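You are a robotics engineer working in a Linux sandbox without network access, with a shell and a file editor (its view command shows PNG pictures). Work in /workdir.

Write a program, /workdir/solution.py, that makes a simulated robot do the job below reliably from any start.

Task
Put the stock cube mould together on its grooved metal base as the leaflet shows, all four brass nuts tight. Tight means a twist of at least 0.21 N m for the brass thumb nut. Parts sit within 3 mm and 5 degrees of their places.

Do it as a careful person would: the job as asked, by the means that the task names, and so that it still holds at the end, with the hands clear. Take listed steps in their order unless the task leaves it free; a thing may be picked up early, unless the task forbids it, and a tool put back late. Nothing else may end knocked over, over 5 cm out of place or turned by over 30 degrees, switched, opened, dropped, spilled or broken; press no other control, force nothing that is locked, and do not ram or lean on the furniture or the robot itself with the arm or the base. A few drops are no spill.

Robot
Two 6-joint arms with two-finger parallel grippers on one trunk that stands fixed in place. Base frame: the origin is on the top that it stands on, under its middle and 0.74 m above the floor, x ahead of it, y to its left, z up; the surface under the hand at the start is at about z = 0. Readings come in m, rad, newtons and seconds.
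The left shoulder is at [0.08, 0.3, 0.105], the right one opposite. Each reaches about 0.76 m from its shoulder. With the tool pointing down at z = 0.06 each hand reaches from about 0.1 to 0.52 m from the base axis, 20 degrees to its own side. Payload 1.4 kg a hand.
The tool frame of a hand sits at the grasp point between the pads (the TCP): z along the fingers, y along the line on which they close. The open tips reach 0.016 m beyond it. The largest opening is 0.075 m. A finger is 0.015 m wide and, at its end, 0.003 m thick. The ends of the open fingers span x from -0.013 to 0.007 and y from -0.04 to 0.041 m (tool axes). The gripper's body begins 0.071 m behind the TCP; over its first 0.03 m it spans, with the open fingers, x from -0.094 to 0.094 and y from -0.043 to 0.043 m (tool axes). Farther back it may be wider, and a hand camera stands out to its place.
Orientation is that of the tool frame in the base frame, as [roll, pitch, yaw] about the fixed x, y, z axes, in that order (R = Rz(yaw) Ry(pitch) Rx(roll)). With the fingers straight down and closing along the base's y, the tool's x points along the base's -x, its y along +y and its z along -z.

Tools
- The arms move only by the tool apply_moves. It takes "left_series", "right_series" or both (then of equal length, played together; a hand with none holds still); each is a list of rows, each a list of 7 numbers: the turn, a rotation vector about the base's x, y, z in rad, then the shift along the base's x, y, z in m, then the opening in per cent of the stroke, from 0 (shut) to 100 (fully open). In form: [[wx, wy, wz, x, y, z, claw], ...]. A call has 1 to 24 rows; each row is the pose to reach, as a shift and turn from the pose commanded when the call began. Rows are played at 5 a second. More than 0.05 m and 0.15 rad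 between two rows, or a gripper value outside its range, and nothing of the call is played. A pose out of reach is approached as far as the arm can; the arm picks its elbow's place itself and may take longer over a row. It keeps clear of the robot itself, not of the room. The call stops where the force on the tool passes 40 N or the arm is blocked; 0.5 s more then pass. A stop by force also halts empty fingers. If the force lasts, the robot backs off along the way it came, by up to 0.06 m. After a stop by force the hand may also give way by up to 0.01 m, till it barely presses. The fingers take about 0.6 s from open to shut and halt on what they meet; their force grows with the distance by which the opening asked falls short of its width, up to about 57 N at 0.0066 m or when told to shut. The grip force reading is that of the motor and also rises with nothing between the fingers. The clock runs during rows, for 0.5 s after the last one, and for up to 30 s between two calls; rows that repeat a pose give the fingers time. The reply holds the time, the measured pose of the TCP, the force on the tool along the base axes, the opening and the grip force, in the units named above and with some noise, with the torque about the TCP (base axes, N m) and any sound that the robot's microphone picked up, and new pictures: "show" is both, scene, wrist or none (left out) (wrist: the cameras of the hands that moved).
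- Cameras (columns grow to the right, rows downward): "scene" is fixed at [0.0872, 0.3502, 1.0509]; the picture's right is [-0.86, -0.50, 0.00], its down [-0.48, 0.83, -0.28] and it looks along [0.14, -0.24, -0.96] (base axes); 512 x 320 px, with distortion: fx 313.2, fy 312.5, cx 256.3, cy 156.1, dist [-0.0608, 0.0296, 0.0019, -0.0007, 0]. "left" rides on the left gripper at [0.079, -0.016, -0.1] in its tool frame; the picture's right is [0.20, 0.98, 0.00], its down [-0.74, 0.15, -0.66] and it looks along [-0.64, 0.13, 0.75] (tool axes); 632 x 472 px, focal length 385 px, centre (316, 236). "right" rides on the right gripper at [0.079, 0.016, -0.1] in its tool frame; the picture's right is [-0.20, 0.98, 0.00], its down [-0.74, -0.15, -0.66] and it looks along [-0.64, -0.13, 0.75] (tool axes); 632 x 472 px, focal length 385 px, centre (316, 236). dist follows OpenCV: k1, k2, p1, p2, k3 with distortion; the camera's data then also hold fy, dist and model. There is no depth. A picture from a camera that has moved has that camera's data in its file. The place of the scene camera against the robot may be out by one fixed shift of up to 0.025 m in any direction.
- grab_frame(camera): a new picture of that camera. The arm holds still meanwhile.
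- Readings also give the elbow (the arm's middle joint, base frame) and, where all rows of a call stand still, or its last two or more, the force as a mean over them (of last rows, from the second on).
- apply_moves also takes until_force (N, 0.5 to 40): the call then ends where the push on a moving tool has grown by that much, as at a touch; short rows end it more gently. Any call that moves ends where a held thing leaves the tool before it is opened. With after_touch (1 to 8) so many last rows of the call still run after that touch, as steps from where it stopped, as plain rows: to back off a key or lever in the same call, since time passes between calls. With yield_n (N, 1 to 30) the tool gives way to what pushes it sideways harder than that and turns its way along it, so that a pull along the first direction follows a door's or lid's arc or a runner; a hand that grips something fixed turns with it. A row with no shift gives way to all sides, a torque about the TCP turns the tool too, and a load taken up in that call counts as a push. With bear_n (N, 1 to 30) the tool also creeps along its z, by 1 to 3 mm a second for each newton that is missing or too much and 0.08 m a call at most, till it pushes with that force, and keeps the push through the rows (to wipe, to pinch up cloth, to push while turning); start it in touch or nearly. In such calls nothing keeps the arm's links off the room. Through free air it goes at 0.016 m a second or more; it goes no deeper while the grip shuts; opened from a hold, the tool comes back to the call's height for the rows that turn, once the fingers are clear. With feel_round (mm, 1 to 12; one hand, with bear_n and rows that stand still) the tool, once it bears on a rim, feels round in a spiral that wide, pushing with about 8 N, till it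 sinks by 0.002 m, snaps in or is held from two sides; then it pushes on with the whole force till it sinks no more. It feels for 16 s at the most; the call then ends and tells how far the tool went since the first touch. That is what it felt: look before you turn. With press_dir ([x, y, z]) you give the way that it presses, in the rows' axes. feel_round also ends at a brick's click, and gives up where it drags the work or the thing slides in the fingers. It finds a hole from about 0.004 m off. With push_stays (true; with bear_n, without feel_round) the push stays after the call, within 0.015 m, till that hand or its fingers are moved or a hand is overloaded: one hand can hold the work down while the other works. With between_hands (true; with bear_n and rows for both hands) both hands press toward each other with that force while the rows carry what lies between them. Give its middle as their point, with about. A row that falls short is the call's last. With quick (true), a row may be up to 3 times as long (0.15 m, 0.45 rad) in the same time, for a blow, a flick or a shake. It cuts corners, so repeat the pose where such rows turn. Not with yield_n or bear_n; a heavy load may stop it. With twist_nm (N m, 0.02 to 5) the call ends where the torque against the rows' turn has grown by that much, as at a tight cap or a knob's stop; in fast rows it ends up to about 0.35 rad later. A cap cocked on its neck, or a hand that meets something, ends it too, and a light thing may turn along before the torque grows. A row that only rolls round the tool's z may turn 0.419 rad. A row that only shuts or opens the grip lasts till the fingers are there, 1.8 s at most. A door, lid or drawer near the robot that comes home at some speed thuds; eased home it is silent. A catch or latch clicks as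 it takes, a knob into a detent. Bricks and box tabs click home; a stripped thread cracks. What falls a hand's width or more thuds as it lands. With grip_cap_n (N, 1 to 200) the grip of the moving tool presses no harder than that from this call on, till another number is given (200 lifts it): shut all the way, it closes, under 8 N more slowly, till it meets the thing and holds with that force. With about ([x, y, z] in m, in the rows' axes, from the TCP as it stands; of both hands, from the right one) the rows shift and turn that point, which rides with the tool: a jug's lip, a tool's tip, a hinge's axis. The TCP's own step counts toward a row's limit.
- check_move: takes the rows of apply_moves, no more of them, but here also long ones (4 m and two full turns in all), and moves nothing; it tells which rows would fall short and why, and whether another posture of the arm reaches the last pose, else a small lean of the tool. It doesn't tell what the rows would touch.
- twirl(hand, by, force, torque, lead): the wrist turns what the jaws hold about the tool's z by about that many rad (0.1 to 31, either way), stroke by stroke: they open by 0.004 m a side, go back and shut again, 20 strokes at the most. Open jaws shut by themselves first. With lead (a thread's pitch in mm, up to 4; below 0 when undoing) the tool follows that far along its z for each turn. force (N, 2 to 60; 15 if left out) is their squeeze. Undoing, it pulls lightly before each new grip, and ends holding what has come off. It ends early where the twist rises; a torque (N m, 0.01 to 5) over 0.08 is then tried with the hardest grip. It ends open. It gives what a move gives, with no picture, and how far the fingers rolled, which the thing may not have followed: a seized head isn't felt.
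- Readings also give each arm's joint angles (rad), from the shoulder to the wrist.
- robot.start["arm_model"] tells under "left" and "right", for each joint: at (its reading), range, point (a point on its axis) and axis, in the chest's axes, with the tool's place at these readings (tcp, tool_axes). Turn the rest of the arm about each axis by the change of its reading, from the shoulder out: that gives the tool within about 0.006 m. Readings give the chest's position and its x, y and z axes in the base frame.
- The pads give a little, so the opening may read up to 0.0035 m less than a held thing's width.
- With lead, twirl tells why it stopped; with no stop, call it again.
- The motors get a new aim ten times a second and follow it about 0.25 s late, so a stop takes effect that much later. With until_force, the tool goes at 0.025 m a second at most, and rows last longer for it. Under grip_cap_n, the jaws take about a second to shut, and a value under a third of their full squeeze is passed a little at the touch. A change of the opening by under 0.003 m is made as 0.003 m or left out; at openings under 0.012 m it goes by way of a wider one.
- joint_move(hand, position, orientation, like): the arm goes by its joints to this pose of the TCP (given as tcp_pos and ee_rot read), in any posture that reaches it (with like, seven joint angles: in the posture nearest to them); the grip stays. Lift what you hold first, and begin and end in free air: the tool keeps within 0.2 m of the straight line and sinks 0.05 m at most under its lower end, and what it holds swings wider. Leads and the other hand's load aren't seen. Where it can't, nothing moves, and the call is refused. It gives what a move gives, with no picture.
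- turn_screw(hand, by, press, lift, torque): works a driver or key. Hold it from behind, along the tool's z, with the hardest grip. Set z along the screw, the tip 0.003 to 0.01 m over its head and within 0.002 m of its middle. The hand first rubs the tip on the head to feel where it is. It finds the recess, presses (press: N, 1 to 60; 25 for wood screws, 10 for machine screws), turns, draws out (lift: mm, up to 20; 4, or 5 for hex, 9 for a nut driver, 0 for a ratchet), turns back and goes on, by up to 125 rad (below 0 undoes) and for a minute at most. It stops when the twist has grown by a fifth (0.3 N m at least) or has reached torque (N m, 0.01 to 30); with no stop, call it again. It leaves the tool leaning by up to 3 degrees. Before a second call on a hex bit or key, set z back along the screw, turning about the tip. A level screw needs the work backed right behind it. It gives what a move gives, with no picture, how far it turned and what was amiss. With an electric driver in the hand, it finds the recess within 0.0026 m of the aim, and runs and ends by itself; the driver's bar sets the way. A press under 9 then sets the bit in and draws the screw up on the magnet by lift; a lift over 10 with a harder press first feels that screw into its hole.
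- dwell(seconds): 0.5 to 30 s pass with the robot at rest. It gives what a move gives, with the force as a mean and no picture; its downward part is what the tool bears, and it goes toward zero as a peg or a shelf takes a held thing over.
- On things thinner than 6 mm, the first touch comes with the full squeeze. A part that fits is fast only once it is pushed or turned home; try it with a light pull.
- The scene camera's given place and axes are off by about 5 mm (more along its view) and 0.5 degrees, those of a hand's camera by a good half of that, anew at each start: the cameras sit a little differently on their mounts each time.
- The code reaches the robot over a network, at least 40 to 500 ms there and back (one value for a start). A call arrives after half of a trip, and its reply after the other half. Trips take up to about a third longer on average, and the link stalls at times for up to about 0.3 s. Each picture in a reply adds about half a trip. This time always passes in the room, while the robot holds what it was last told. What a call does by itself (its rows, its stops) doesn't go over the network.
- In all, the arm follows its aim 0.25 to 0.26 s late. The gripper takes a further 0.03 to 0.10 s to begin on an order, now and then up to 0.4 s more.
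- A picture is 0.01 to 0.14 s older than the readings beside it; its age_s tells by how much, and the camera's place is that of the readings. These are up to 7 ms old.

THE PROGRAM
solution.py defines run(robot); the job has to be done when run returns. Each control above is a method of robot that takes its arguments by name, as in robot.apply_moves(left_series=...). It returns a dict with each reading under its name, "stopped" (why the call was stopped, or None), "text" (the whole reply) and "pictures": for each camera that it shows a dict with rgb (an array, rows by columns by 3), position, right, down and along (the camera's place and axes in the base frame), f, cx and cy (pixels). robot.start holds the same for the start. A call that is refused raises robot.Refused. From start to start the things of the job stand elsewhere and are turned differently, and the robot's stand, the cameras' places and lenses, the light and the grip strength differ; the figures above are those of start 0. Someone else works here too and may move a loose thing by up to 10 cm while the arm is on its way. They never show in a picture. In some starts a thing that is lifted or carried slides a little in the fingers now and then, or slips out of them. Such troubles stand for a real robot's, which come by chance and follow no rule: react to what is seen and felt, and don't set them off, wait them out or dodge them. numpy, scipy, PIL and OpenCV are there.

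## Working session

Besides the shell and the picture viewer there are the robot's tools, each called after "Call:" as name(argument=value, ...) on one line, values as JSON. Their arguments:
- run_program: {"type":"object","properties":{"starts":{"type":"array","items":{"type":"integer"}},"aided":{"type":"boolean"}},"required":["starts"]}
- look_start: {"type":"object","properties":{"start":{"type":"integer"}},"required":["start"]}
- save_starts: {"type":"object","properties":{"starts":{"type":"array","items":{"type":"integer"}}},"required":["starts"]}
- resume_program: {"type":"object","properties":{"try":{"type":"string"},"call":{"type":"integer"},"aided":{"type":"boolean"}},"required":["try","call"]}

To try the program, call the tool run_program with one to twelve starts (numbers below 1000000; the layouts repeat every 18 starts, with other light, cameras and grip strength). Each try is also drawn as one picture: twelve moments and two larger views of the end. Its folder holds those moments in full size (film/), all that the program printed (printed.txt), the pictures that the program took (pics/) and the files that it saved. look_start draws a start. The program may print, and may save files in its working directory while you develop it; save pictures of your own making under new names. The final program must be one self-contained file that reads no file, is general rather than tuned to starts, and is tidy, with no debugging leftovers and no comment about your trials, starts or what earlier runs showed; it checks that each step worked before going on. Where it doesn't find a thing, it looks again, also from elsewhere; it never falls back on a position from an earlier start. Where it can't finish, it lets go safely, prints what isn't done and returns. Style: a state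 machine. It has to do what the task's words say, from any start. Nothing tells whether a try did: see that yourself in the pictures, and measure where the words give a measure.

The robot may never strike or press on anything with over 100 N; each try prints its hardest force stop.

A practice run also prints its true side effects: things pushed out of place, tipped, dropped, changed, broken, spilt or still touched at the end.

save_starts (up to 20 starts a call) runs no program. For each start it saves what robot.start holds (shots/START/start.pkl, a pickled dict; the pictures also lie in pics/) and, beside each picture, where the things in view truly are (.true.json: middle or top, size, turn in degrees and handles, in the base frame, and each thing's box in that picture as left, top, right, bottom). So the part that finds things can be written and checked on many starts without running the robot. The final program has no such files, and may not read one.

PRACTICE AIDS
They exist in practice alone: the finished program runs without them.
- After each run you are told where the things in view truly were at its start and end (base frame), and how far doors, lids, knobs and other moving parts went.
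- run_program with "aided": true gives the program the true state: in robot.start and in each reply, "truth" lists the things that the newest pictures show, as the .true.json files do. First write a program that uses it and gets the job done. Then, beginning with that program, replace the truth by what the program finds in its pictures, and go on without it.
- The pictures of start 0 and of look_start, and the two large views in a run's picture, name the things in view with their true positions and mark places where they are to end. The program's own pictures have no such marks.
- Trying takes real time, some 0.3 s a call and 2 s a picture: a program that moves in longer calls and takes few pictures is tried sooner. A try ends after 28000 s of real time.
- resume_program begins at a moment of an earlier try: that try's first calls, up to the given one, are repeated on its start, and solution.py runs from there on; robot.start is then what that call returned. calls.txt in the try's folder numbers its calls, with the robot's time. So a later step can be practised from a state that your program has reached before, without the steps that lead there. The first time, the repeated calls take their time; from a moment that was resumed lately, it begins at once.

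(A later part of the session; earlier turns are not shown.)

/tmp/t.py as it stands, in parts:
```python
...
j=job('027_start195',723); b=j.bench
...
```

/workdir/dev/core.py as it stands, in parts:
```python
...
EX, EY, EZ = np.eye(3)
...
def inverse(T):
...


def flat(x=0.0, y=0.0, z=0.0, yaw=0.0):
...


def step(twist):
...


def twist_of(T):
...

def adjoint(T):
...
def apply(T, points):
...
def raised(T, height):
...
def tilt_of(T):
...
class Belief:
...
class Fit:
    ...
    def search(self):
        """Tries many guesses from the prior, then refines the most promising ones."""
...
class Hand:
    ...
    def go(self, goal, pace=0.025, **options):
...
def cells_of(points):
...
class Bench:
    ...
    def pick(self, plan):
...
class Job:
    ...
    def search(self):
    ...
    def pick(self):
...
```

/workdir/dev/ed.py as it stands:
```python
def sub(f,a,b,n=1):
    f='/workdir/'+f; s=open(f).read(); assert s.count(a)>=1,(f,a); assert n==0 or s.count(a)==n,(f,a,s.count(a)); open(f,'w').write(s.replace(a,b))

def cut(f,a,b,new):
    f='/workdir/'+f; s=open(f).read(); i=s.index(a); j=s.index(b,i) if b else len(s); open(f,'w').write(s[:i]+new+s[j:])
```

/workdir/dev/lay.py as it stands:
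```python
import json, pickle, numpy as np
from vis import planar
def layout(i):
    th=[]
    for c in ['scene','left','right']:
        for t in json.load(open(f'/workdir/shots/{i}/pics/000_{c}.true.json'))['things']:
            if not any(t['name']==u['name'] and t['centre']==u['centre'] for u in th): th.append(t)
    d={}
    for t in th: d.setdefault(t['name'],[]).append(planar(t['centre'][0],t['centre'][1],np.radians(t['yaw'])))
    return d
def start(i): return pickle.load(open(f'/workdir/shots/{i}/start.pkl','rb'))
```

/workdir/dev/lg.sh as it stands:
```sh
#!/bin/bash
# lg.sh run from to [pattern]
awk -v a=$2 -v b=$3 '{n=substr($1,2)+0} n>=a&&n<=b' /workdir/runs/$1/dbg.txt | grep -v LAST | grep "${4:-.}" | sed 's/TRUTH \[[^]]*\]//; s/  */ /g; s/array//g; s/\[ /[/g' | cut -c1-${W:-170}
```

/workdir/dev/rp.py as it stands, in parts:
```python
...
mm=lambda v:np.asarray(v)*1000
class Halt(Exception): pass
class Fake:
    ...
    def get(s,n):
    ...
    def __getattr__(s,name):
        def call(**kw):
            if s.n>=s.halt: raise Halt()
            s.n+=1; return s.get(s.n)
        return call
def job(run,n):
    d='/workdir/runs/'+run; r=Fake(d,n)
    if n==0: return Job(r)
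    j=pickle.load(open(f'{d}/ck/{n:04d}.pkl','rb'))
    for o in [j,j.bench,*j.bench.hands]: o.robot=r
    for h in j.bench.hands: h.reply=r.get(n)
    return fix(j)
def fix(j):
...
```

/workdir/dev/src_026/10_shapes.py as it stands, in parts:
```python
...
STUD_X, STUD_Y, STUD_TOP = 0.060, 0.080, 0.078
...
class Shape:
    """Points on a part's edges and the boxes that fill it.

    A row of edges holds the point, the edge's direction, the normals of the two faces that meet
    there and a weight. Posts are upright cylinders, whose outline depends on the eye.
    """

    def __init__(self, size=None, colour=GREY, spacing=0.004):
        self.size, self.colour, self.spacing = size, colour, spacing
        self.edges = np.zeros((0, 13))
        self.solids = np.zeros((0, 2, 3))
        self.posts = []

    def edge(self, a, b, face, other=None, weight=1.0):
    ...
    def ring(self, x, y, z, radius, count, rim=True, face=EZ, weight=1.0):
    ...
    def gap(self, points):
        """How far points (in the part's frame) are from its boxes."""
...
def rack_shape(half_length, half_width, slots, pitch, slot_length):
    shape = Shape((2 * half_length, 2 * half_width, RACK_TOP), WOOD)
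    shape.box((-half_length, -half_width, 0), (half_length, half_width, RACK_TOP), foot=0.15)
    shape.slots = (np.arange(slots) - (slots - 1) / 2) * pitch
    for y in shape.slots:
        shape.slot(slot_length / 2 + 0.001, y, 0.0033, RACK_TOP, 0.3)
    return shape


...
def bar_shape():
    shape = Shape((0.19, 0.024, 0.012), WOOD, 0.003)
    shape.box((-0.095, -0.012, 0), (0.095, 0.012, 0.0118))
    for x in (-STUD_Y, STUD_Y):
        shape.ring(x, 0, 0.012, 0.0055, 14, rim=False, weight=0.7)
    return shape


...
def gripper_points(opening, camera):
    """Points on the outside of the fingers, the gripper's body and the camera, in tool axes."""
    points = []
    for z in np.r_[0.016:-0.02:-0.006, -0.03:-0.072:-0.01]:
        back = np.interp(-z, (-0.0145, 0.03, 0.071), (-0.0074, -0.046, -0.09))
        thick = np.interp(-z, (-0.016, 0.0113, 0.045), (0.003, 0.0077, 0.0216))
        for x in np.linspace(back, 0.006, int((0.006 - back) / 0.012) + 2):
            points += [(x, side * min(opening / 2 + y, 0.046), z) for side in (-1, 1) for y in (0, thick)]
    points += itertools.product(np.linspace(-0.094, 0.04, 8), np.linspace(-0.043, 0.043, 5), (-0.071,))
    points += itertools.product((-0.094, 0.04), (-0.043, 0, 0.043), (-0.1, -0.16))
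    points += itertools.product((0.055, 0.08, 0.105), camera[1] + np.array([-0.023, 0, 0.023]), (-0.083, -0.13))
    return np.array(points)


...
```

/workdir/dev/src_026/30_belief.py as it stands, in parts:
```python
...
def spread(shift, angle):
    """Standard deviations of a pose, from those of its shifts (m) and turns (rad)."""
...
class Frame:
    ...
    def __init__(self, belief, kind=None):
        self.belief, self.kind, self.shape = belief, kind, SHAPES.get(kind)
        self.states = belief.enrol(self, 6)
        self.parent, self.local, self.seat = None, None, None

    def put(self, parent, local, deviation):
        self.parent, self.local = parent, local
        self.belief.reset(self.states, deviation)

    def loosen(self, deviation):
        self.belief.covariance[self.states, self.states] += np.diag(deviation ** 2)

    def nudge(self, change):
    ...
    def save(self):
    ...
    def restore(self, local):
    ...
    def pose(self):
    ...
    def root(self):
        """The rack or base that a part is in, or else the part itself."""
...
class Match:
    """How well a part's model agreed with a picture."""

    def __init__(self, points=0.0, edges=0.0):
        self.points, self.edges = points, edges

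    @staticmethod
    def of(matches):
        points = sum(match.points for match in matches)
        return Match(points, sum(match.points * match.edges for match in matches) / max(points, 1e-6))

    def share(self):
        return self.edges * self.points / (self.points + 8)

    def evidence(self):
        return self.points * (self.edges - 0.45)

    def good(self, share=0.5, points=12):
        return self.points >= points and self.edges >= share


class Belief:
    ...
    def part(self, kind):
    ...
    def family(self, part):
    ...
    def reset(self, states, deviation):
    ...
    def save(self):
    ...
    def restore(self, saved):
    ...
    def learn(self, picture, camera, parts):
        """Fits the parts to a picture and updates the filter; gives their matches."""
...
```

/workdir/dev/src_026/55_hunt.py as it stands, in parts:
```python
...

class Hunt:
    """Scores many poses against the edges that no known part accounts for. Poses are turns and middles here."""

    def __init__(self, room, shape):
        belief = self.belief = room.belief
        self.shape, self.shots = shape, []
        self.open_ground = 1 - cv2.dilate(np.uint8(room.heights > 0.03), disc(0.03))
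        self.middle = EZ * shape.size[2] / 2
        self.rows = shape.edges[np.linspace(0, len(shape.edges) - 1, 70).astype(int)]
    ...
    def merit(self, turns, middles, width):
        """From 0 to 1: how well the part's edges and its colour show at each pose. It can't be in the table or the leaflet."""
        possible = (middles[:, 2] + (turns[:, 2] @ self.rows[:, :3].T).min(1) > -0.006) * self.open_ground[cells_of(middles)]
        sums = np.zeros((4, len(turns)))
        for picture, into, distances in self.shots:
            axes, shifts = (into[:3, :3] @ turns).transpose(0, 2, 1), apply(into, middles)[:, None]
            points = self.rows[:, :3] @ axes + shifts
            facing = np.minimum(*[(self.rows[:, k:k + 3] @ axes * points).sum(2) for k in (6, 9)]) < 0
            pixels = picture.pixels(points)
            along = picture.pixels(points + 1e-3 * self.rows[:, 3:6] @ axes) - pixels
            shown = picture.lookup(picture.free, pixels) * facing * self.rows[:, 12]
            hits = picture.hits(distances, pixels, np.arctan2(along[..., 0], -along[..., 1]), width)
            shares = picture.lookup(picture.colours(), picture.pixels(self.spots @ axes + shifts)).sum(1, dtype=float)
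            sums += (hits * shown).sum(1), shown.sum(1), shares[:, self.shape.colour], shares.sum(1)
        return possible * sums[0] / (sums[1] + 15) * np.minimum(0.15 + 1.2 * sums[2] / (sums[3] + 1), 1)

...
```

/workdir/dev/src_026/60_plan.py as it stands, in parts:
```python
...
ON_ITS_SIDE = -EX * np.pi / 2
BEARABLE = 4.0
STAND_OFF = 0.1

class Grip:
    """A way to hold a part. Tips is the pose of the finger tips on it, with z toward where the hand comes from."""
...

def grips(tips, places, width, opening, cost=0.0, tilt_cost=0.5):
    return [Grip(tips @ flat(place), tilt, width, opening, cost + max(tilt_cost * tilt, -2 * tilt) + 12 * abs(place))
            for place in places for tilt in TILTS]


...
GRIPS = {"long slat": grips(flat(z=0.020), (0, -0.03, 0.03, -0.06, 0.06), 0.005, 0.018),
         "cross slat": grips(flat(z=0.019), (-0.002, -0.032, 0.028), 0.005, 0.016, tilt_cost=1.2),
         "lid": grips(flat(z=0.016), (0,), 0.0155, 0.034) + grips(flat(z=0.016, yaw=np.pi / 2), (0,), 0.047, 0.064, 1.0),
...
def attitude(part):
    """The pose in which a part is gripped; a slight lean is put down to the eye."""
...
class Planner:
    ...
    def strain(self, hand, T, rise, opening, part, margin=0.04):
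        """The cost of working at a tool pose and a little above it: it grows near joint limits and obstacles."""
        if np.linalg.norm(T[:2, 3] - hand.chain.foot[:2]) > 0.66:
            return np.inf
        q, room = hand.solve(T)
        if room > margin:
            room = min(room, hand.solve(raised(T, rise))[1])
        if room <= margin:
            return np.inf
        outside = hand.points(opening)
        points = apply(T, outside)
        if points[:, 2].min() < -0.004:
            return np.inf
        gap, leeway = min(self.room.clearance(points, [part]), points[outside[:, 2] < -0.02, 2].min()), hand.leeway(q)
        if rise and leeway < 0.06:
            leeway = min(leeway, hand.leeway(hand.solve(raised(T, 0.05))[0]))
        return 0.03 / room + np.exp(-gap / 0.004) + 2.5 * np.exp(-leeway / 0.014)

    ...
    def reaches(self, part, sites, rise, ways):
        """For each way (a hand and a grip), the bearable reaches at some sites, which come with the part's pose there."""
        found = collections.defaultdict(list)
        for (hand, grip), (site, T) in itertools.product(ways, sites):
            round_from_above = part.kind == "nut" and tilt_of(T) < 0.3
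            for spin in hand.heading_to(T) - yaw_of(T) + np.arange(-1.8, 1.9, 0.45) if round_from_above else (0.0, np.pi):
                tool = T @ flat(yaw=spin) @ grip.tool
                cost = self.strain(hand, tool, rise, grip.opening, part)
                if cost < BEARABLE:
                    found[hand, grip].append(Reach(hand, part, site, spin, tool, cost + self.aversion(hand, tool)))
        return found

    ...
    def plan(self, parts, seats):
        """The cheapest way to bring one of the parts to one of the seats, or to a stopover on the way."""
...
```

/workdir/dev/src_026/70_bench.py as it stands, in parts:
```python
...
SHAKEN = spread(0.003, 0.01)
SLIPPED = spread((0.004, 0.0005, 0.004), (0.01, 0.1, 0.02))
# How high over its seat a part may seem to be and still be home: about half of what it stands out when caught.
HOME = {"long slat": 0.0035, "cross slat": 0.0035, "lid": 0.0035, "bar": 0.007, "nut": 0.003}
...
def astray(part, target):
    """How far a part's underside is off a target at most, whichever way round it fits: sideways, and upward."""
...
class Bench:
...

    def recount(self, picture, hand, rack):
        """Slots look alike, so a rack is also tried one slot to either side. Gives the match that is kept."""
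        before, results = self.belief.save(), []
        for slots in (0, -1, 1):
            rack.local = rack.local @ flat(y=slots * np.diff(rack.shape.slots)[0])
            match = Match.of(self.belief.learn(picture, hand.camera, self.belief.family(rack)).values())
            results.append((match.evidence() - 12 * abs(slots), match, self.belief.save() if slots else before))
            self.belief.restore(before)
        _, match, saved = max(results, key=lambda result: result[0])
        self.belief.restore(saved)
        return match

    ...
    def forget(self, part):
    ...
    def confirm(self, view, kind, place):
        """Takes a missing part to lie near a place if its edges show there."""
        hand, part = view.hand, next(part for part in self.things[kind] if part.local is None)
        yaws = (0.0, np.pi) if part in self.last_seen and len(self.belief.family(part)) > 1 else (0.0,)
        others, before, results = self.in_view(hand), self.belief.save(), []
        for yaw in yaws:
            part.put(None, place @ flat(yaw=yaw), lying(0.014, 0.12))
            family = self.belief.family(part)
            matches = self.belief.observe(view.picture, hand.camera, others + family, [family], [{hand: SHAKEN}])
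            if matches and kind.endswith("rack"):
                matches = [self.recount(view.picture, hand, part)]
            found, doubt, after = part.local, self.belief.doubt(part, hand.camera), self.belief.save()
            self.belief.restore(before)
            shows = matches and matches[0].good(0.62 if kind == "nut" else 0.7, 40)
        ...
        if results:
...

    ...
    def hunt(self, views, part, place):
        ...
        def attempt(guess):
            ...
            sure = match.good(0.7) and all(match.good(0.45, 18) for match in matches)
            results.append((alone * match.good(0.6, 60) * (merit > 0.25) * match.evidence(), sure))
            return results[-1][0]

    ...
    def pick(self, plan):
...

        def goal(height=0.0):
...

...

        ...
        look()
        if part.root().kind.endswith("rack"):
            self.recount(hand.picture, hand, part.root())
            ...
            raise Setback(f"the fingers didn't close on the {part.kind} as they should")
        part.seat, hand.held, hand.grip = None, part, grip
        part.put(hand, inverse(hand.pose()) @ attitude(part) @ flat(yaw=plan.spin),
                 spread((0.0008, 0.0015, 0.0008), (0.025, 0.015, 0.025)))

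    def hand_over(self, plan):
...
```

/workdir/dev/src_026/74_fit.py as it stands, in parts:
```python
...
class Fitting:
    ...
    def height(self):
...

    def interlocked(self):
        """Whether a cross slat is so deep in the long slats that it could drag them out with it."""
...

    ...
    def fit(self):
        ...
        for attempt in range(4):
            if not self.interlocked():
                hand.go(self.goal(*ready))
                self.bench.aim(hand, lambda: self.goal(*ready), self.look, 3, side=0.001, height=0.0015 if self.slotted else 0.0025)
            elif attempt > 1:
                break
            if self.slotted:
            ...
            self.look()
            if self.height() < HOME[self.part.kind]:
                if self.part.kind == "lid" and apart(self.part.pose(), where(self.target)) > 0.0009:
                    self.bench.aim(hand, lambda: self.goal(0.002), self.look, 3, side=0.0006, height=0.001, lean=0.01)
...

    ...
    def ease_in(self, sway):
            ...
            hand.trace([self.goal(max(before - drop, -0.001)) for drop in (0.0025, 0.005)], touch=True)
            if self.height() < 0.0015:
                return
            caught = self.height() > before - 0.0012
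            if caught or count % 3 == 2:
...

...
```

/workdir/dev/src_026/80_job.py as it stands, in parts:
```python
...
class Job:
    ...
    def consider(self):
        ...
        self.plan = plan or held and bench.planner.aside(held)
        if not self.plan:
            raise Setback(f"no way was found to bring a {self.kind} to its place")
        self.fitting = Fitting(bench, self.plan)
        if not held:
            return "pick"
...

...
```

```bash
cd /workdir && cat dev/drop.py dev/pl.py dev/pd.py; cat dev/sl2.py
```

```text
"""Development: lets parts fall on purpose."""
import dbg, core
from dbg import *
from lay import layout
class D: left={}; rnd=None; at=None; count=collections.Counter(); times={}
_follow=Hand.follow
def follow(s,path,claws=None,pushes=None,**k):
    j=G.job; caller=sys._getframe(1).f_code.co_name
    if not(s.held and j.state=='carry' and D.at==caller): return _follow(s,path,claws,pushes,**k)
    D.at=None; r=D.rnd; n=r.integers(len(path)//3,len(path))+1; path=list(path[:n]); claws=[s.claw]*n
    if caller=='swing' and s.pose_at(path[-1])[2,3]>0.1 and s.held.kind in('nut','bar'):
        T=s.pose_at(path[-1])
        for _ in range(20):
            with contextlib.suppress(OutOfReach):
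                path.append(s.posture(raised(T,.02)@pose(turn(EX*r.uniform(-1,1)),0))); claws.append(0); break
    claws[-1]=min(100,100*(s.grip.width+0.012)/STROKE); log('INJECT',name(s.held),caller,n)
    _follow(s,path,claws); raise Setback('a held thing left the tool')
Hand.follow=follow
_carry=Job.carry
def carry(s):
    p=s.plan.part; D.at=None
    if D.count[p]<D.times.get(p.kind,0) and s.plan.target.seat: D.count[p]+=1; D.at='trace' if D.rnd.random()<.25 else 'swing'
    return _carry(s)
Job.carry=carry
_give=Job.give_up
def give_up(s):
    b=s.bench; log('ABANDON'); print('ABANDON',s.kind)
    bad=[p for p in b.things[s.kind] if p.seat is None and not p.on_table()]
    if b.held() or not bad: return _give(s)
    for p in bad: b.things[s.kind].remove(p); b.belief.parts.remove(p); LEAFLET[s.kind][:]=[x for x in LEAFLET[s.kind] if x is not b.open_seats(s.kind)[-1].local]
    for h in b.unparked: b.retreat(h)
    return 'progress'
Job.give_up=give_up
def main(robot,modes,limit):
    c=[t['centre'] for t in robot.start['truth'] if t['name']=='mould base'][0]
    i=min(range(18),key=lambda i:np.linalg.norm(layout(i)['mould base'][0][:2,3]-c[:2])); mode=modes[i]
    D.rnd=np.random.default_rng(int(robot.start['pictures']['scene']['rgb'].sum())); dbg.LIMIT=limit; core.PATIENCE=6
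    if mode=='slats': D.times={'long slat':1,'cross slat':1}
    if mode=='cross': D.times={'cross slat':1,'lid':1}
    if mode=='rest':
        D.times={'lid':1,'bar':1,'nut':1}; del LEAFLET['long slat'],LEAFLET['cross slat']
        for k in('lid','bar'): LEAFLET[k][:]=[raised(T,-0.021) for T in LEAFLET[k]]; GATES[k]+=0.021
    if mode=='nuts':
        D.times={'nut':2}
        for k in list(LEAFLET)[:-1]: del LEAFLET[k]
    print(i,mode); dbg.main(robot,stop=lambda j:j.state=='screw')
import sys; sys.path.insert(0,'/workdir/dev')
from rp import *
import time
from lay import layout,start
Hand.barred=lambda s,T:s.leeway(s.solve(T)[0])<0.008
class R:
    class Refused(Exception): pass
for i in range(18):
    r=R(); r.start=start(i); j=Job(r); b=j.bench; d=layout(i); b.room.bare[:]=1
    for k,n in (('base','mould base'),('lid','mould lid'),('bar','clamp bar'),('nut','brass thumb nut')):
        for p,T in zip(b.things[k],d.get(n,[])): p.put(None,flat(*T[:2,3],0,yaw_of(T)),lying(.001,.01))
    for n in ('long','cross'):
        Ts=d[n+' slat']; b.things[n+' rack'][0].put(None,flat(*np.mean([t[:2,3] for t in Ts],0),0,yaw_of(Ts[0])),lying(.001,.01))
    out=[]; t=time.time()
    for _ in range(24):
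        try: st=j.choose(); st=j.consider() if st=="consider" else st
        except Setback as e: out.append(str(e)); break
        if st!='pick': break
        p=j.plan; out.append(f"{p.part.kind[:2]}{p.hand.side[0].upper()}{p.grip.tilt*10:.0f}/{p.cost:.1f}"+('' if abs(p.grip.tips[0,3])<.01 else '@%d'%(p.grip.tips[0,3]*100))+('' if p.target.seat else '>'))
        if p.target.parent: lodge(p.part,p.target.parent,p.target.local)
        else: p.part.put(None,p.target.local,lying(.001,.01))
    print(i,f'{time.time()-t:.0f}s',' '.join(out))
"""offline: can fallen slats be brought on?"""
import sys; sys.path.insert(0,'/workdir/dev')
from rp import *
import time
from lay import layout,start
Hand.barred=lambda s,T:s.leeway(s.solve(T)[0])<0.008
class R:
    class Refused(Exception): pass
for i in range(int(sys.argv[1]),18,2):
    rnd=np.random.default_rng(i)
    r=R(); r.start=start(i); j=Job(r); b=j.bench; d=layout(i); b.room.bare[:]=1
    for k,n in (('base','mould base'),('lid','mould lid'),('bar','clamp bar'),('nut','brass thumb nut')):
        for p,T in zip(b.things[k],d.get(n,[])): p.put(None,flat(*T[:2,3],0,yaw_of(T)),lying(.001,.01))
    for n in ('long','cross'):
        Ts=d[n+' slat']; b.things[n+' rack'][0].put(None,flat(*np.mean([t[:2,3] for t in Ts],0),0,yaw_of(Ts[0])),lying(.001,.01))
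    out=[]; t=time.time()
    for kind in ('long slat','cross slat'):
        for n in range(4):
            p=b.things[kind][n]; seat=b.open_seats(kind)[rnd.integers(len(LEAFLET[kind]))]; keep=p.parent,p.local; u=(n+rnd.random())/4
            xy=p.pose()[:2,3]*(1-u)+where(seat)[:2,3]*u; p.parent=p.local=p.seat=None
            T=flat(*xy,0,rnd.uniform(0,6.3))@pose(turn(EX*np.pi/2),0); h=Hunt(b.room,p.shape).relief()[cells_of(apply(T,p.shape.outline()))].max()
            p.put(None,raised(T,min(h,.045)+.0025),lying(.001,.01)); q=b.planner.plan([p],[seat])
            out.append(f'{kind[0]}{q.hand.side[0].upper()}{q.cost:.1f}'+'>'*(not q.target.seat)+'_'*(q.target.parent is None) if q else kind[0]+'--%d'%len(b.planner.picks(p,SIDE_GRIPS[kind]))); lodge(p,*keep)
    print(i,f'{time.time()-t:.0f}s',mm(b.base.local[:2,3]),' '.join(out))
"""Believed pose of each held part against the ideal grip."""
import sys,re,glob; sys.path.insert(0,'/workdir/dev')
from rp import *
D=collections.defaultdict(list)
for pat in sys.argv[1:]:
  for f in sorted(glob.glob(f'/workdir/runs/{pat}*/dbg.txt')):
    d=f[:-8]
    for l in open(f):
        m=re.search(r'^\[(\d+)\] STATE (\w+)',l)
        if not m or m[2] not in('carry','fit','release'): continue
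        try: j=pickle.load(open(f'{d}/ck/{int(m[1]):04d}.pkl','rb'))
        except Exception as e: continue
        h=next((h for h in j.bench.hands if h.held),None)
        if not h or not hasattr(h.grip,'tips'): continue
        g=h.grip
        D[h.held.kind,m[2]].append(mm(twist_of(inverse(g.tips)@g.tool@h.held.local@g.tips)))
for k in sorted(D): print(k,len(D[k]),'mean',np.mean(D[k],0),'sd',np.std(D[k],0))
```

```bash
cd /workdir && cat > /tmp/e.py <<'EOF'
import sys; sys.path.insert(0,'/workdir/dev')
from ed import *
# A
sub('src/74_fit.py','''            if not self.interlocked():
                hand.go(self.goal(*ready))
''','''            if not self.interlocked():
                if self.height() < self.gate / 2:
                    hand.go(raised(hand.pose(), self.gate - self.height()), 0.012)
                hand.go(self.goal(*ready))
''')
sub('src/74_fit.py','''            if self.height() < HOME[self.part.kind]:
                if self.part.kind == "lid"''','''            if self.height() < HOME[self.part.kind] and not self.strayed():
                if self.part.kind == "lid"''')
sub('src/74_fit.py','''    def interlocked(self):''','''    def strayed(self):
        return astray(self.part, self.target)[0] > 0.0045

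    def interlocked(self):''')
sub('src/74_fit.py','''            if self.height() < 0.0015:
                return
''','''            if self.height() < 0.0015 or self.strayed() and not self.interlocked():
                return
''')
# B
sub('src/30_belief.py','''        self.parent, self.local, self.seat = None, None, None

    def put(self, parent, local, deviation):
        self.parent, self.local = parent, local
        self.belief.reset(self.states, deviation)

    def loosen(self, deviation):
        self.belief.covariance[self.states, self.states] += np.diag(deviation ** 2)
''','''        self.parent = self.local = self.pivot = self.seat = None

    def put(self, parent, local, deviation, pivot=flat()):
        """Places the frame. Its deviations, now and later, count from the pivot, which is a pose in the frame."""
        self.parent, self.local, self.pivot = parent, local, pivot
        self.belief.reset(self.states, np.zeros(6))
        self.loosen(deviation)

    def loosen(self, deviation):
        twists = adjoint(self.pivot) * deviation
        self.belief.covariance[self.states, self.states] += twists @ twists.T
''')
sub('src/70_bench.py','''SLIPPED = spread((0.004, 0.0005, 0.004), (0.01, 0.1, 0.02))
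''','''# The pads centre what they hold, and let it slide and swivel only in their own plane.
GRIPPED = spread((0.001, 0.0004, 0.0008), (0.01, 0.015, 0.006))
SLIPPED = spread((0.0015, 0.0003, 0.004), (0.005, 0.1, 0.005))
''')
sub('src/70_bench.py','''        part.seat, hand.held, hand.grip = None, part, grip
        part.put(hand, inverse(hand.pose()) @ attitude(part) @ flat(yaw=plan.spin),
                 spread((0.0008, 0.0015, 0.0008), (0.025, 0.015, 0.025)))
''','''        tips = inverse(grip.tool) @ grip.tips
        slide = twist_of(inverse(hand.pose() @ tips) @ goal() @ tips) * (1, 0, 1, 0, 1, 0)
        part.seat, hand.held, hand.grip = None, part, grip
        part.put(hand, tips @ step(slide) @ inverse(grip.tips), GRIPPED, grip.tips)
''')
# D
sub('src/10_shapes.py','''    there and a weight. Posts are upright cylinders, whose outline depends on the eye.
''','''    there and a weight. Posts are upright cylinders, whose outline depends on the eye. Echoes are
    shifts that leave most of its edges on each other.
''')
sub('src/10_shapes.py','''        self.posts = []
''','''        self.posts, self.echoes = [], []
''')
sub('src/10_shapes.py','''    shape.slots = (np.arange(slots) - (slots - 1) / 2) * pitch
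''','''    shape.slots, shape.echoes = (np.arange(slots) - (slots - 1) / 2) * pitch, [-pitch * EY, pitch * EY]
''')
sub('src/10_shapes.py','''    for x in (-STUD_Y, STUD_Y):
        shape.ring(x, 0, 0.012, 0.0055, 14, rim=False, weight=0.7)
''','''    shape.edges[np.abs(shape.edges[:, 0]) > 0.0945, 12] *= 1.5
    shape.echoes = [0.006 * k * EX for k in range(-10, 11) if k]
    for x in (-STUD_Y, STUD_Y):
        shape.ring(x, 0, 0.012, 0.0055, 14, rim=False)
''')
cut('src/70_bench.py','    def recount(','    @staticmethod\n    def aim','''    def recount(self, picture, hand, part):
        """Tries a part at its echoes, as slots look alike and so does a bar along its length. Gives the match that is kept."""
        before, results = self.belief.save(), []
        for shift in (np.zeros(3), *part.shape.echoes):
            part.local = part.local @ flat(*shift)
            part.loosen(spread(0.002 * (shift != 0), 0))
            match = Match.of(self.belief.learn(picture, hand.camera, self.belief.family(part)).values())
            results.append((match.evidence() - 400 * np.linalg.norm(shift), match, self.belief.save() if shift.any() else before))
            self.belief.restore(before)
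        _, match, saved = max(results, key=lambda result: result[0])
        self.belief.restore(saved)
        return match

''')
sub('src/70_bench.py','if matches and kind.endswith("rack"):','if matches and part.shape.echoes:')
sub('src/70_bench.py','if part.root().kind.endswith("rack"):','if part.root().shape.echoes and plan.meeting is None:')
# E
sub('src/60_plan.py','''def grips(tips, places, width, opening, cost=0.0, tilt_cost=0.5):
    return [Grip(tips @ flat(place), tilt,''','''def grips(tips, places, width, opening, cost=0.0, tilt_cost=0.5, advance=0.0):
    """Grips at places along a part, in all tilts. The tips advance with the tilt where the fingers must fit into a gap."""
    return [Grip(tips @ flat(place + advance * tilt), tilt,''')
sub('src/60_plan.py','(-0.002, -0.032, 0.028), 0.005, 0.016, tilt_cost=1.2)','(-0.003, -0.033, 0.027), 0.005, 0.016, tilt_cost=1.2, advance=0.0115)')
# F
sub('src/60_plan.py','BEARABLE = 4.0\n','BEARABLE, FEASIBLE = 4.0, 8.0\n')
sub('src/60_plan.py','return 0.03 / room + np.exp(-gap / 0.004) + 2.5','return 0.03 / room + max(np.exp(-gap / 0.004), 1 - gap / 0.0008) + 2.5')
sub('src/60_plan.py','''                if cost < BEARABLE:
                    found[hand, grip]''','''                if cost < FEASIBLE:
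                    found[hand, grip]''')
sub('src/60_plan.py','the bearable reaches','the feasible reaches')
sub('src/60_plan.py','part.kind == "nut" and tilt_of(T) < 0.3','part.kind == "nut" and np.sin(tilt_of(T)) < 0.3')
sub('src/10_shapes.py','(-0.083, -0.13))','(-0.083, -0.105, -0.13))')
# G
sub('src/80_job.py','''        if not self.plan:
            raise''','''        if not self.plan:
            if not held:
                bench.forget(parts[0].root())
            raise''')
# C
sub('src/55_hunt.py','''        possible = (middles[:, 2] + (turns[:, 2] @ self.rows[:, :3].T).min(1) > -0.006) * self.open_ground[cells_of(middles)]
''','''        possible = above_table(middles[:, 2] + (turns[:, 2] @ self.rows[:, :3].T).min(1)) * self.open_ground[cells_of(middles)]
''')
sub('src/55_hunt.py','''class Hunt:''','''def above_table(lowest):
    """From 0 to 1: how credible it is that a part's lowest point seems to be at this height."""
    return np.exp(-(np.minimum(lowest, 0) / 0.006) ** 2)


class Hunt:''')
sub('src/70_bench.py','''            results.append((alone * match.good(0.6, 60) * (merit > 0.25) * match.evidence(), sure))
''','''            credit = alone * (merit > 0.25) * above_table(apply(part.local, shape.edges[:, :3])[:, 2].min())
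            results.append((credit * match.good(0.6, 60) * match.evidence(), sure))
''')
sub('dev/rp.py','''    for h in j.bench.hands:
        if not hasattr(h,'command')''','''    for p in j.bench.belief.parts+[f for h in j.bench.hands for f in (h.camera,h.fingers)]:
        if getattr(p,'pivot',None) is None: p.pivot=np.eye(4)
    for h in j.bench.hands:
        if not hasattr(h,'command')''')
EOF
python3 /tmp/e.py && python3 dev/build.py && export OMP_NUM_THREADS=1 && (python3 dev/pl.py > /tmp/pl_new.txt & python3 /tmp/t.py; wait; cat /tmp/pl_new.txt)
```

```text
[367.7 121.6  -0.1]
0.5 0.13 1s cost 0.9 left tilt 0.6000000000000001 yaw -1.87 [(array([-15. , -42.6, -50. ]), np.float64(5.7)), (array([ -4.5, -42.6, -50. ]), np.float64(6.4)), (array([-15. , -42.6, -60. ]), np.float64(8.0))]
0.5 0.15 1s cost 1.2 left tilt 0.5 yaw -1.91 [(array([-25.4, -40.5, -40. ]), np.float64(2.9)), (array([-15. , -42.6, -50. ]), np.float64(3.2)), (array([-14.9, -40.5, -40. ]), np.float64(3.5))]
0.49 0.17 1s cost 5.1 left tilt 0.5 yaw -1.50 [(array([-14.9, -40.5, -40. ]), np.float64(-2.9)), (array([-36.1, -42.6, -60. ]), np.float64(-2.0)), (array([-17.7, -42.6, -70. ]), np.float64(-1.9))]
0.51 0.17 1s cost 1.0 left tilt 0.6000000000000001 yaw -1.52 [(array([-15. , -42.6, -50. ]), np.float64(3.2)), (array([-25.5, -42.6, -50. ]), np.float64(5.3)), (array([-14.9, -40.5, -40. ]), np.float64(5.6))]
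0.48 0.11 1s cost 7.8 left tilt 0.5 yaw -0.02 [(array([ -4.5, -42.6, -50. ]), np.float64(-4.7)), (array([ 40., -43., -71.]), np.float64(-4.2)), (array([ 80. , -37.8, -83. ]), np.float64(-3.8))]
0.52 0.11 1s cost 0.9 left tilt 0.6000000000000001 yaw -1.40 [(array([ 20.9, -43. , -71. ]), np.float64(4.1)), (array([ 40., -43., -71.]), np.float64(5.1)), (array([  40.,  -43., -100.]), np.float64(8.6))]
0 4s loL0/0.3 loL0/0.3 loL0/0.4 loL0/0.7 crL1/0.8 crL1/0.8 crL1/0.8 crL1/0.8 crL1/0.8 crL1/0.8 liR5/0.6 baR0/1.6@5 baL3/1.7@-5
1 4s loL0/0.3 loL0/0.2 loL0/0.2 loL0/0.3 crL1/0.8 crL1/0.8 crL1/0.8 crL1/0.8 crL1/0.9 crL2/1.0 liR3/0.5 baR1/0.7 baL4/1.0
2 4s loL1/0.4 loL0/0.3 loL0/0.3 loL0/0.3 crL2/1.0 crL1/0.9 crL1/0.9 crL1/0.8 crL1/0.8 crL1/0.8 liR3/0.6 baR2/0.7 baR6/2.2
3 4s loL2/0.4 loL1/0.4 loL1/0.4 loL0/0.4 crL4/1.4 crL2/1.2 crL1/1.0 crL1/0.9 crL1/0.8 crL1/0.9 liR2/0.4 baL1/0.6 baR1/0.6
4 5s loR5/0.6 loL4/0.6 loL3/0.5 loL2/0.5 crR6/2.0@-2 crL5/1.6 crL4/1.4 crL3/1.2 crL2/1.1 crL1/1.0 liR0/0.3 baR0/0.5 baR2/0.7
5 4s loL0/0.3 loL0/0.2 loL0/0.2 loL0/0.3 crL1/0.8 crL1/0.9 crL1/0.9 crL1/0.9 crL1/1.0 crL2/1.1 liL4/0.6 baL0/0.5 baL1/0.7
6 4s loR0/0.3 loR0/0.3 loR0/0.3 loR0/0.4 crR4/1.3 crR5/1.4 crR5/1.6 crR6/1.9 crL6/2.3@-2 crL6/1.7 liR0/0.3 baR0/0.6 baR1/0.6
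7 4s loR1/0.3 loR0/0.3 loR0/0.3 loR1/0.3 crR5/1.5 crR6/1.6 crR6/1.8 crR6/2.0@-2 crL6/2.2@-2 crL6/1.7 liR0/0.3 baR0/0.5 baL6/2.6@-5
8 5s loL0/0.3 loL0/0.3 loL0/0.9 loL-2/2.4@6 crL1/0.8 crL0/0.8 crL0/0.8 crL0/0.8 crL0/0.8 crL0/0.8 liR2/0.5 baR1/0.7 baL1/0.8
9 7s loL0/0.3 loL0/0.2 loL0/0.2 loL0/0.3 crL2/1.1 crL2/1.1 crL2/1.1 crL2/1.1 crL2/1.1 crL2/1.2 liR0/0.4 baR1/0.6 baR0/2.5@5> baL0/0.6
10 4s loR4/0.6 loR4/0.6 loL4/0.6 loL3/0.5 crL6/2.1@-2 crL6/1.7 crL5/1.4 crL4/1.3 crL3/1.2 crL2/1.2 liR0/0.3 baR0/0.5 baR1/0.9
11 4s loL0/0.3 loL0/0.3 loL0/0.3 loL0/0.4 crL1/0.8 crL1/0.8 crL1/0.8 crL1/0.8 crL1/0.8 crL1/0.8 liR6/0.7 baL3/0.9 baL4/1.0
12 4s loL3/0.6 loL2/0.5 loL1/0.4 loL0/0.7 crL5/1.4 crL3/1.2 crL2/1.1 crL1/0.9 crL1/0.9 crL1/0.8 liR2/0.4 baR1/0.6 baR4/1.0
13 5s loL0/0.3 loL0/0.3 loL0/0.4 loL0/1.1 crL0/0.8 crL0/0.8 crL0/0.8 crL0/0.8 crL0/0.8 crL0/0.8 liR0/0.3 baR1/0.6 baR2/0.7
14 4s loL0/0.3 loL0/0.2 loL0/0.2 loL0/0.3 crL0/0.8 crL1/0.8 crL1/0.8 crL1/0.8 crL1/0.8 crL1/0.9 liL5/0.7 baL0/0.5 baL0/0.6
15 4s loL0/0.3 loL0/0.3 loL0/0.3 loL0/0.3 crL1/0.9 crL1/0.8 crL1/0.8 crL1/0.8 crL1/0.8 crL1/0.8 liR5/0.7 baR3/1.0 baL3/0.9
16 5s loR2/0.5 loR2/0.4 loR2/0.5 loL2/0.8 crL0/2.3> crR1/0.9 crL6/1.9 crL5/1.5 crL4/1.4 crL3/1.2 crL2/1.0 liR0/0.4 baR0/0.6 baR2/0.7
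17 4s loL3/0.6 loL2/0.5 loL1/0.4 loL0/0.5 crL5/1.4 crL3/1.3 crL2/1.1 crL1/1.0 crL1/0.9 crL1/0.8 liR2/0.5 baR1/0.8 baL1/0.9
```

```bash
cd /workdir && cat dev/lay.py | head -30; cat > dev/rc.py <<'EOF'
"""offline: is a bar that was moved lengthwise caught at the first look of a pick?"""
import sys,re,glob; sys.path.insert(0,'/workdir/dev')
from rp import *
import time
for f in sorted(glob.glob(f'/workdir/runs/{sys.argv[1]}*/dbg.txt')):
    run=f.split('/')[-2]; kind=None
    for l in open(f):
        if ' PLAN ' in l: kind='bar#' in l
        m=re.search(r'^\[(\d+)\] STATE pick',l)
        if not(m and kind): continue
        out=[]; ref=None
        for d in (0,.007,-.007,.016,-.016,.04,-.04):
            j=job(run,int(m[1])); p=j.plan.part; p.local=p.local@flat(d)
            rc=Bench.recount
            def g(s,*a):
                t=time.time(); rc(s,*a); g.t=time.time()-t; raise Halt()
            Bench.recount=g
            try: j.pick()
            except Halt:
                if ref is None: ref=p.local
                out.append('%.1f'%mm(inverse(ref)@p.local)[0,3])
            except Setback as e: out.append('lost')
            Bench.recount=rc
        print(run,m[1],mm(j.plan.grip.tips[0,3]),*out,'%.1fs'%g.t,flush=True)
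EOF
export OMP_NUM_THREADS=1; timeout 560 python3 dev/rc.py 027
```

```text
import json, pickle, numpy as np
from vis import planar
def layout(i):
    th=[]
    for c in ['scene','left','right']:
        for t in json.load(open(f'/workdir/shots/{i}/pics/000_{c}.true.json'))['things']:
            if not any(t['name']==u['name'] and t['centre']==u['centre'] for u in th): th.append(t)
    d={}
    for t in th: d.setdefault(t['name'],[]).append(planar(t['centre'][0],t['centre'][1],np.radians(t['yaw'])))
    return d
def start(i): return pickle.load(open(f'/workdir/shots/{i}/start.pkl','rb'))Traceback (most recent call last):
  File "/workdir/dev/rc.py", line 18, in <module>
    try: j.pick()
         ~~~~~~^^
  File "/workdir/dev/core.py", line 2434, in pick
    self.bench.pick(self.plan)
    ~~~~~~~~~~~~~~~^^^^^^^^^^^
  File "/workdir/dev/core.py", line 2102, in pick
    look()
    ~~~~^^
  File "/workdir/dev/core.py", line 2098, in look
    self.watch(hand, part)
    ~~~~~~~~~~^^^^^^^^^^^^
  File "/workdir/dev/core.py", line 1870, in watch
    if part and self.sight(hand, part, alone={part} - {root}, doubts=[{root: lying(0.012, 0.15)}], may_hide=may_hide):
                ~~~~~~~~~~^^^^^^^^^^^^^^^^^^^^^^^^^^^^^^^^^^^^^^^^^^^^^^^^^^^^^^^^^^^^^^^^^^^^^^^^^^^^^^^^^^^^^^^^^^^
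  File "/workdir/dev/core.py", line 1858, in sight
    picture, held = hand.look(), [hand.held] if hand.held else []
                    ~~~~~~~~~^^
  File "/workdir/dev/core.py", line 1220, in look
    picture = self.picture = Picture(reply["pictures"][self.side])
                                     ~~~~~~~~~~~~~~~~~^^^^^^^^^^^
KeyError: 'right'
```

```bash
cd /workdir && python3 - <<'EOF'
import sys; sys.path.insert(0,'/workdir/dev')
from ed import *
sub('dev/rp.py','''            s.n+=1; return s.get(s.n)
''','''            shows=lambda n:bool(s.L[n][3].get('pictures'))
            if 'show' in kw:
                while not shows(s.n+1): s.n+=1
            elif name=='apply_moves' and shows(s.n+1): return s.get(s.n)
            s.n+=1; return s.get(s.n)
''')
EOF
export OMP_NUM_THREADS=1; timeout 560 python3 dev/rc.py 027; python3 -c "
import sys; sys.path.insert(0,'/workdir/dev')
from lay import *; print({k:len(v) for k,v in layout(3).items()})"
```

```text
{'mould base': 1, 'long slat': 4, 'cross slat': 6, 'mould lid': 1, 'clamp bar': 2, 'brass thumb nut': 2}Traceback (most recent call last):
  File "/workdir/dev/rc.py", line 24, in <module>
    print(run,m[1],mm(j.plan.grip.tips[0,3]),*out,'%.1fs'%g.t,flush=True)
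                                                          ^^^
AttributeError: 'function' object has no attribute 't'
```

```bash
cd /workdir && sed -i "s/except Setback as e: out.append('lost')/except Setback as e: out.append(str(e)[:40]); g.t=0/" dev/rc.py; export OMP_NUM_THREADS=1; timeout 560 python3 dev/rc.py 027_start186
```

```text
027_start186 370 0.0 0.0 -0.2 -0.3 -0.1 -0.3 0.2 the bar isn't where it was 0.0s
027_start186 399 0.0 0.0 -0.3 -0.4 -0.9 -0.4 -0.9 -0.6 0.5s
```

```bash
cd /workdir && export OMP_NUM_THREADS=1; timeout 560 python3 dev/rc.py 027 | sed "s/the bar isn't where it was/lost/g" & timeout 560 python3 dev/rc.py 025 | sed "s/the bar isn't where it was/lost/g" > /tmp/o2; wait; cat /tmp/o2
```

```text
027_start186 370 0.0 0.0 -0.2 -0.3 -0.1 -0.3 0.2 lost 0.0s
027_start186 399 0.0 0.0 -0.3 -0.4 -0.9 -0.4 -0.9 -0.6 0.6s
027_start187 488 0.0 0.0 0.4 0.5 0.5 0.2 3.6 2.4 1.1s
027_start187 524 -50.0 0.0 0.2 -1.4 -1.6 -2.5 -1.5 -2.6 0.5s
027_start190 468 0.0 0.0 -0.4 -0.8 -1.1 -1.7 -1.1 -1.3 1.1s
027_start190 500 0.0 0.0 -3.4 -6.9 -2.3 -15.9 -2.1 -3.3 0.4s
027_start195 381 0.0 0.0 -0.1 -0.5 -1.0 -0.8 -1.2 0.8 0.5s
027_start195 418 0.0 0.0 -0.4 -0.7 -1.3 -2.1 -1.2 -2.0 0.5s
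027_start197 370 0.0 0.0 0.7 -1.0 1.1 -2.2 1.1 0.1 0.6s
027_start197 404 0.0 0.0 0.3 -1.0 -0.5 -0.4 0.1 -0.4 0.5s
027_start213 438 0.0 0.0 0.1 -0.4 -1.0 -0.7 -1.2 0.9 0.5s
027_start213 472 0.0 0.0 -0.0 -0.5 -0.9 0.6 -0.9 0.6 0.5sTraceback (most recent call last):
  File "/workdir/dev/rc.py", line 13, in <module>
    j=job(run,int(m[1])); p=j.plan.part; p.local=p.local@flat(d)
  File "/workdir/dev/rp.py", line 23, in job
    d='/workdir/runs/'+run; r=Fake(d,n)
                              ~~~~^^^^^
  File "/workdir/dev/rp.py", line 10, in __init__
    s.d=d; s.L={e[0]:e for e in rec.load(d) if e[1]!='note'}; s.n=n; s.start=s.get(0); s.halt=10**9
                                ~~~~~~~~^^^
  File "/workdir/dev/rec.py", line 25, in load
    with open(d+'/log.pkl','rb') as f:
         ~~~~^^^^^^^^^^^^^^^^^^^
FileNotFoundError: [Errno 2] No such file or directory: '/workdir/runs/025_start111/log.pkl'
```

```bash
cd /workdir && dev/lg.sh 027_start190 500 512; ls runs/027_start190/ov | awk '$1>="0500" && $1<"0512"'
```

```text
[500] PLAN (1.26, 'right', 'bar#4', 'tilt', 0.3, ([0., 0., 4.]), 'seat', '', '', ([60., 0., 54.])) 1.1s
[500] STATE pick 1410s
[501] travel right [-1.2 0. -0.3 2.5 9.9 4.8]
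[502] obs r OK b107:0.92 0.3s F [0.7 0.5 1. ] op 40.0
[503] go [-1.3 0.7 -0.6 0.3 0.7 -1.9] F [-0.5 0.3 0.1]
[504] obs r OK b121:0.90 0.3s F [-0.4 -1.1 1. ] op 40.0
[505] go [-0.7 -0.1 -0. -1.4 -0.2 -2.4] F [0.5 0. 1. ]
[506] obs r OK b127:0.89 0.3s F [0. -0.7 1.2] op 40.0
[507] open 0 -> 0.0232 53.3 F [-0.5 0.3 1.9] T [50. 10. -30.]
[507] STATE carry 1424s
[508] go [-0.1 0.1 -0.2 -0.2 -2.4 2.9] F [1.4 -0.2 -2.7]
[509] obs r OK b75:0.97 0.3s F [1. -0.3 -1.9] op 23.2
[509] rel [-164.3 -486.1 -13.7 -2.7 -1.9 -1804.3] inbase [424.2 -165.8 45. ] yaw -116.0 tilt 0 [0.039, 0.052]
[511] travel right [-0. -2.6 1. -4.9 -3.4 -1.7]
[512] obs r OK b256:0.87 b74:0.87 0.4s F [-0.7 -2.1 -1.3] op 23.2
[512] POOR cross rack#2:61:0.49
[512] rel [0.8 3.2 58.5 3.7 3.8 4.7] inbase [-63. 1.9 118. ] yaw -13.0 tilt 1 [0.111, 0.125]
[512] STATE fit 1441s
0502.jpg
0504.jpg
0506.jpg
0509.jpg
```

View /workdir/runs/027_start190/ov/0502.jpg

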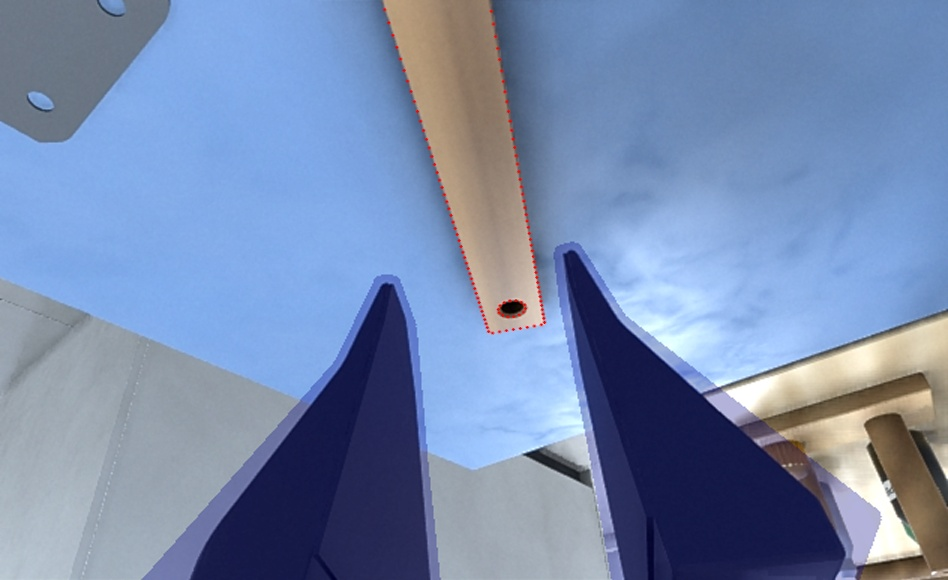

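```bash
cd /workdir && cat > /tmp/t2.py <<'EOF'
import sys; sys.path.insert(0,'/workdir/dev')
from rp import *
for d in (-.016,-.007):
    j=job('027_start190',500); p=j.plan.part; ref=p.local; p.local=p.local@flat(d)
    L=Belief.learn
    def learn(s,pic,cam,parts):
        x0=mm(inverse(ref)@p.local)[0,3]; m=L(s,pic,cam,parts); print('%.0f->%.1f %d:%.2f ev %.1f'%(x0,mm(inverse(ref)@p.local)[0,3],m[p].points,m[p].edges,m[p].evidence()),end=' | '); return m
    Belief.learn=learn; rc=Bench.recount
    def g(s,*a): rc(s,*a); raise Halt()
    Bench.recount=g
    try: j.pick()
    except Halt: pass
    Belief.learn=L; Bench.recount=rc; print('\n')
EOF
OMP_NUM_THREADS=1 python3 /tmp/t2.py
```

```text
-16->-16.1 126:0.73 ev 35.1 | -16->-16.0 120:0.87 ev 49.8 | -16->-16.0 120:0.92 ev 57.0 | -76->-75.9 193:0.46 ev 1.0 | -70->-69.9 188:0.47 ev 3.7 | -64->-63.8 174:0.51 ev 10.9 | -58->-58.0 162:0.55 ev 15.7 | -52->-52.0 154:0.58 ev 19.5 | -46->-46.0 144:0.63 ev 25.3 | -40->-40.0 136:0.66 ev 28.0 | -34->-34.2 132:0.71 ev 34.2 | -28->-27.6 128:0.73 ev 35.9 | -22->-22.1 124:0.77 ev 40.0 | -10->-10.4 116:0.77 ev 37.2 | -4->-4.2 112:0.80 ev 38.7 | 2->2.0 108:0.75 ev 32.9 | 8->8.1 104:0.71 ev 26.9 | 14->14.0 100:0.69 ev 24.1 | 20->20.0 96:0.68 ev 21.8 | 26->26.0 92:0.67 ev 20.1 | 32->32.0 88:0.65 ev 18.0 | 38->38.0 84:0.65 ev 16.5 | 44->44.0 80:0.62 ev 14.0 | 

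-7->-7.0 120:0.76 ev 37.4 | -7->-7.0 118:0.96 ev 60.3 | -7->-7.0 118:0.96 ev 60.7 | -67->-66.8 193:0.48 ev 5.9 | -61->-60.8 184:0.49 ev 8.2 | -55->-55.0 164:0.56 ev 18.3 | -49->-49.0 160:0.57 ev 19.5 | -43->-43.0 150:0.61 ev 24.4 | -37->-37.0 138:0.67 ev 30.4 | -31->-31.0 134:0.68 ev 31.5 | -25->-25.1 130:0.74 ev 37.6 | -19->-18.5 126:0.77 ev 40.0 | -13->-13.5 122:0.80 ev 42.2 | -1->-1.1 114:0.78 ev 38.1 | 5->5.7 110:0.81 ev 39.4 | 11->11.5 106:0.78 ev 34.9 | 17->17.0 102:0.74 ev 29.3 | 23->23.0 98:0.73 ev 27.3 | 29->29.0 94:0.71 ev 24.7 | 35->35.0 90:0.71 ev 23.2 | 41->41.0 86:0.68 ev 20.0 | 47->47.0 82:0.67 ev 18.4 | 53->53.0 78:0.65 ev 15.7 | 
```

```bash
cd /workdir && for d in runs/02[2-7]*; do [ -f $d/log.pkl ] && echo $d $(grep -c ' HUNT ' $d/dbg.txt); done | awk '$2>0'; grep -h ' HUNT \|STATE search' runs/027_start195/dbg.txt | cut -c1-260 | head -20; cat dev/hs.py
```

```text
runs/025_start109 10
runs/025_start115 2
runs/025_start121 7
runs/025_start123 6
runs/027_start187 2
runs/027_start190 1
runs/027_start195 12
[525] STATE search 1412s
[536] HUNT nut#6 [ 284.9 -192. ] 8s False
[543] HUNT nut#6 [328. 256.] 19s False
[580] HUNT nut#6 [ 211.6 -139.9] 9s False
[586] HUNT nut#6 [ 366.8 -154.6] 13s False
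[593] HUNT nut#6 [ 276.4 -281.6] 6s False
[604] HUNT nut#6 [ 116. -248.] 7s False
[616] HUNT nut#6 [ 115.3 -251.3] 7s False
[628] HUNT nut#6 [356.  -8.] 9s False
[628] STATE search 1730s
[637] HUNT nut#6 [ 284.9 -192. ] 7s False
[645] HUNT nut#6 [328. 256.] 18s False
[683] HUNT nut#6 [ 193.8 -323.6] 6s False
[694] HUNT nut#6 [ 114.6 -249.7] 7s ('mid [ 115.6 -250.6    8. ] x [-91.2  40.9   0. ] z [  0.   0. 100.]', None, True, '')
import re,glob,sys
for d in sorted(glob.glob('/workdir/runs/'+sys.argv[1])):
    c=[]
    for l in open(d+'/dbg.txt'):
        if ' cand ' in l:
            w=l.split(); ms=[x.split(':') for x in w[5:w.index('mid')]]; ev=sum(int(a)*(float(b)-.45) for a,b in ms); c.append((float(w[2]),round(ev),w[4],' '.join(w[5:w.index('mid')])))
        elif ' HUNT ' in l:
            b=max(c); m=re.search(r'mid \[([^]]*)\] x \[([^]]*)\] z \[([^]]*)\]',l); t=re.search(r'TRUTH \[([^]]*)\].*tilt (\d+)',l)
            print(d[-3:],l.split()[0],re.search(r'HUNT (\w\w)',l)[1],'%.0f'%b[0],*b[1:],'|',m and 'z%s zz%s'%(m[1].split()[2],m[3].split()[2]),t and 'T%s/%s'%(t[1].split()[2],t[2])); c=[]
```

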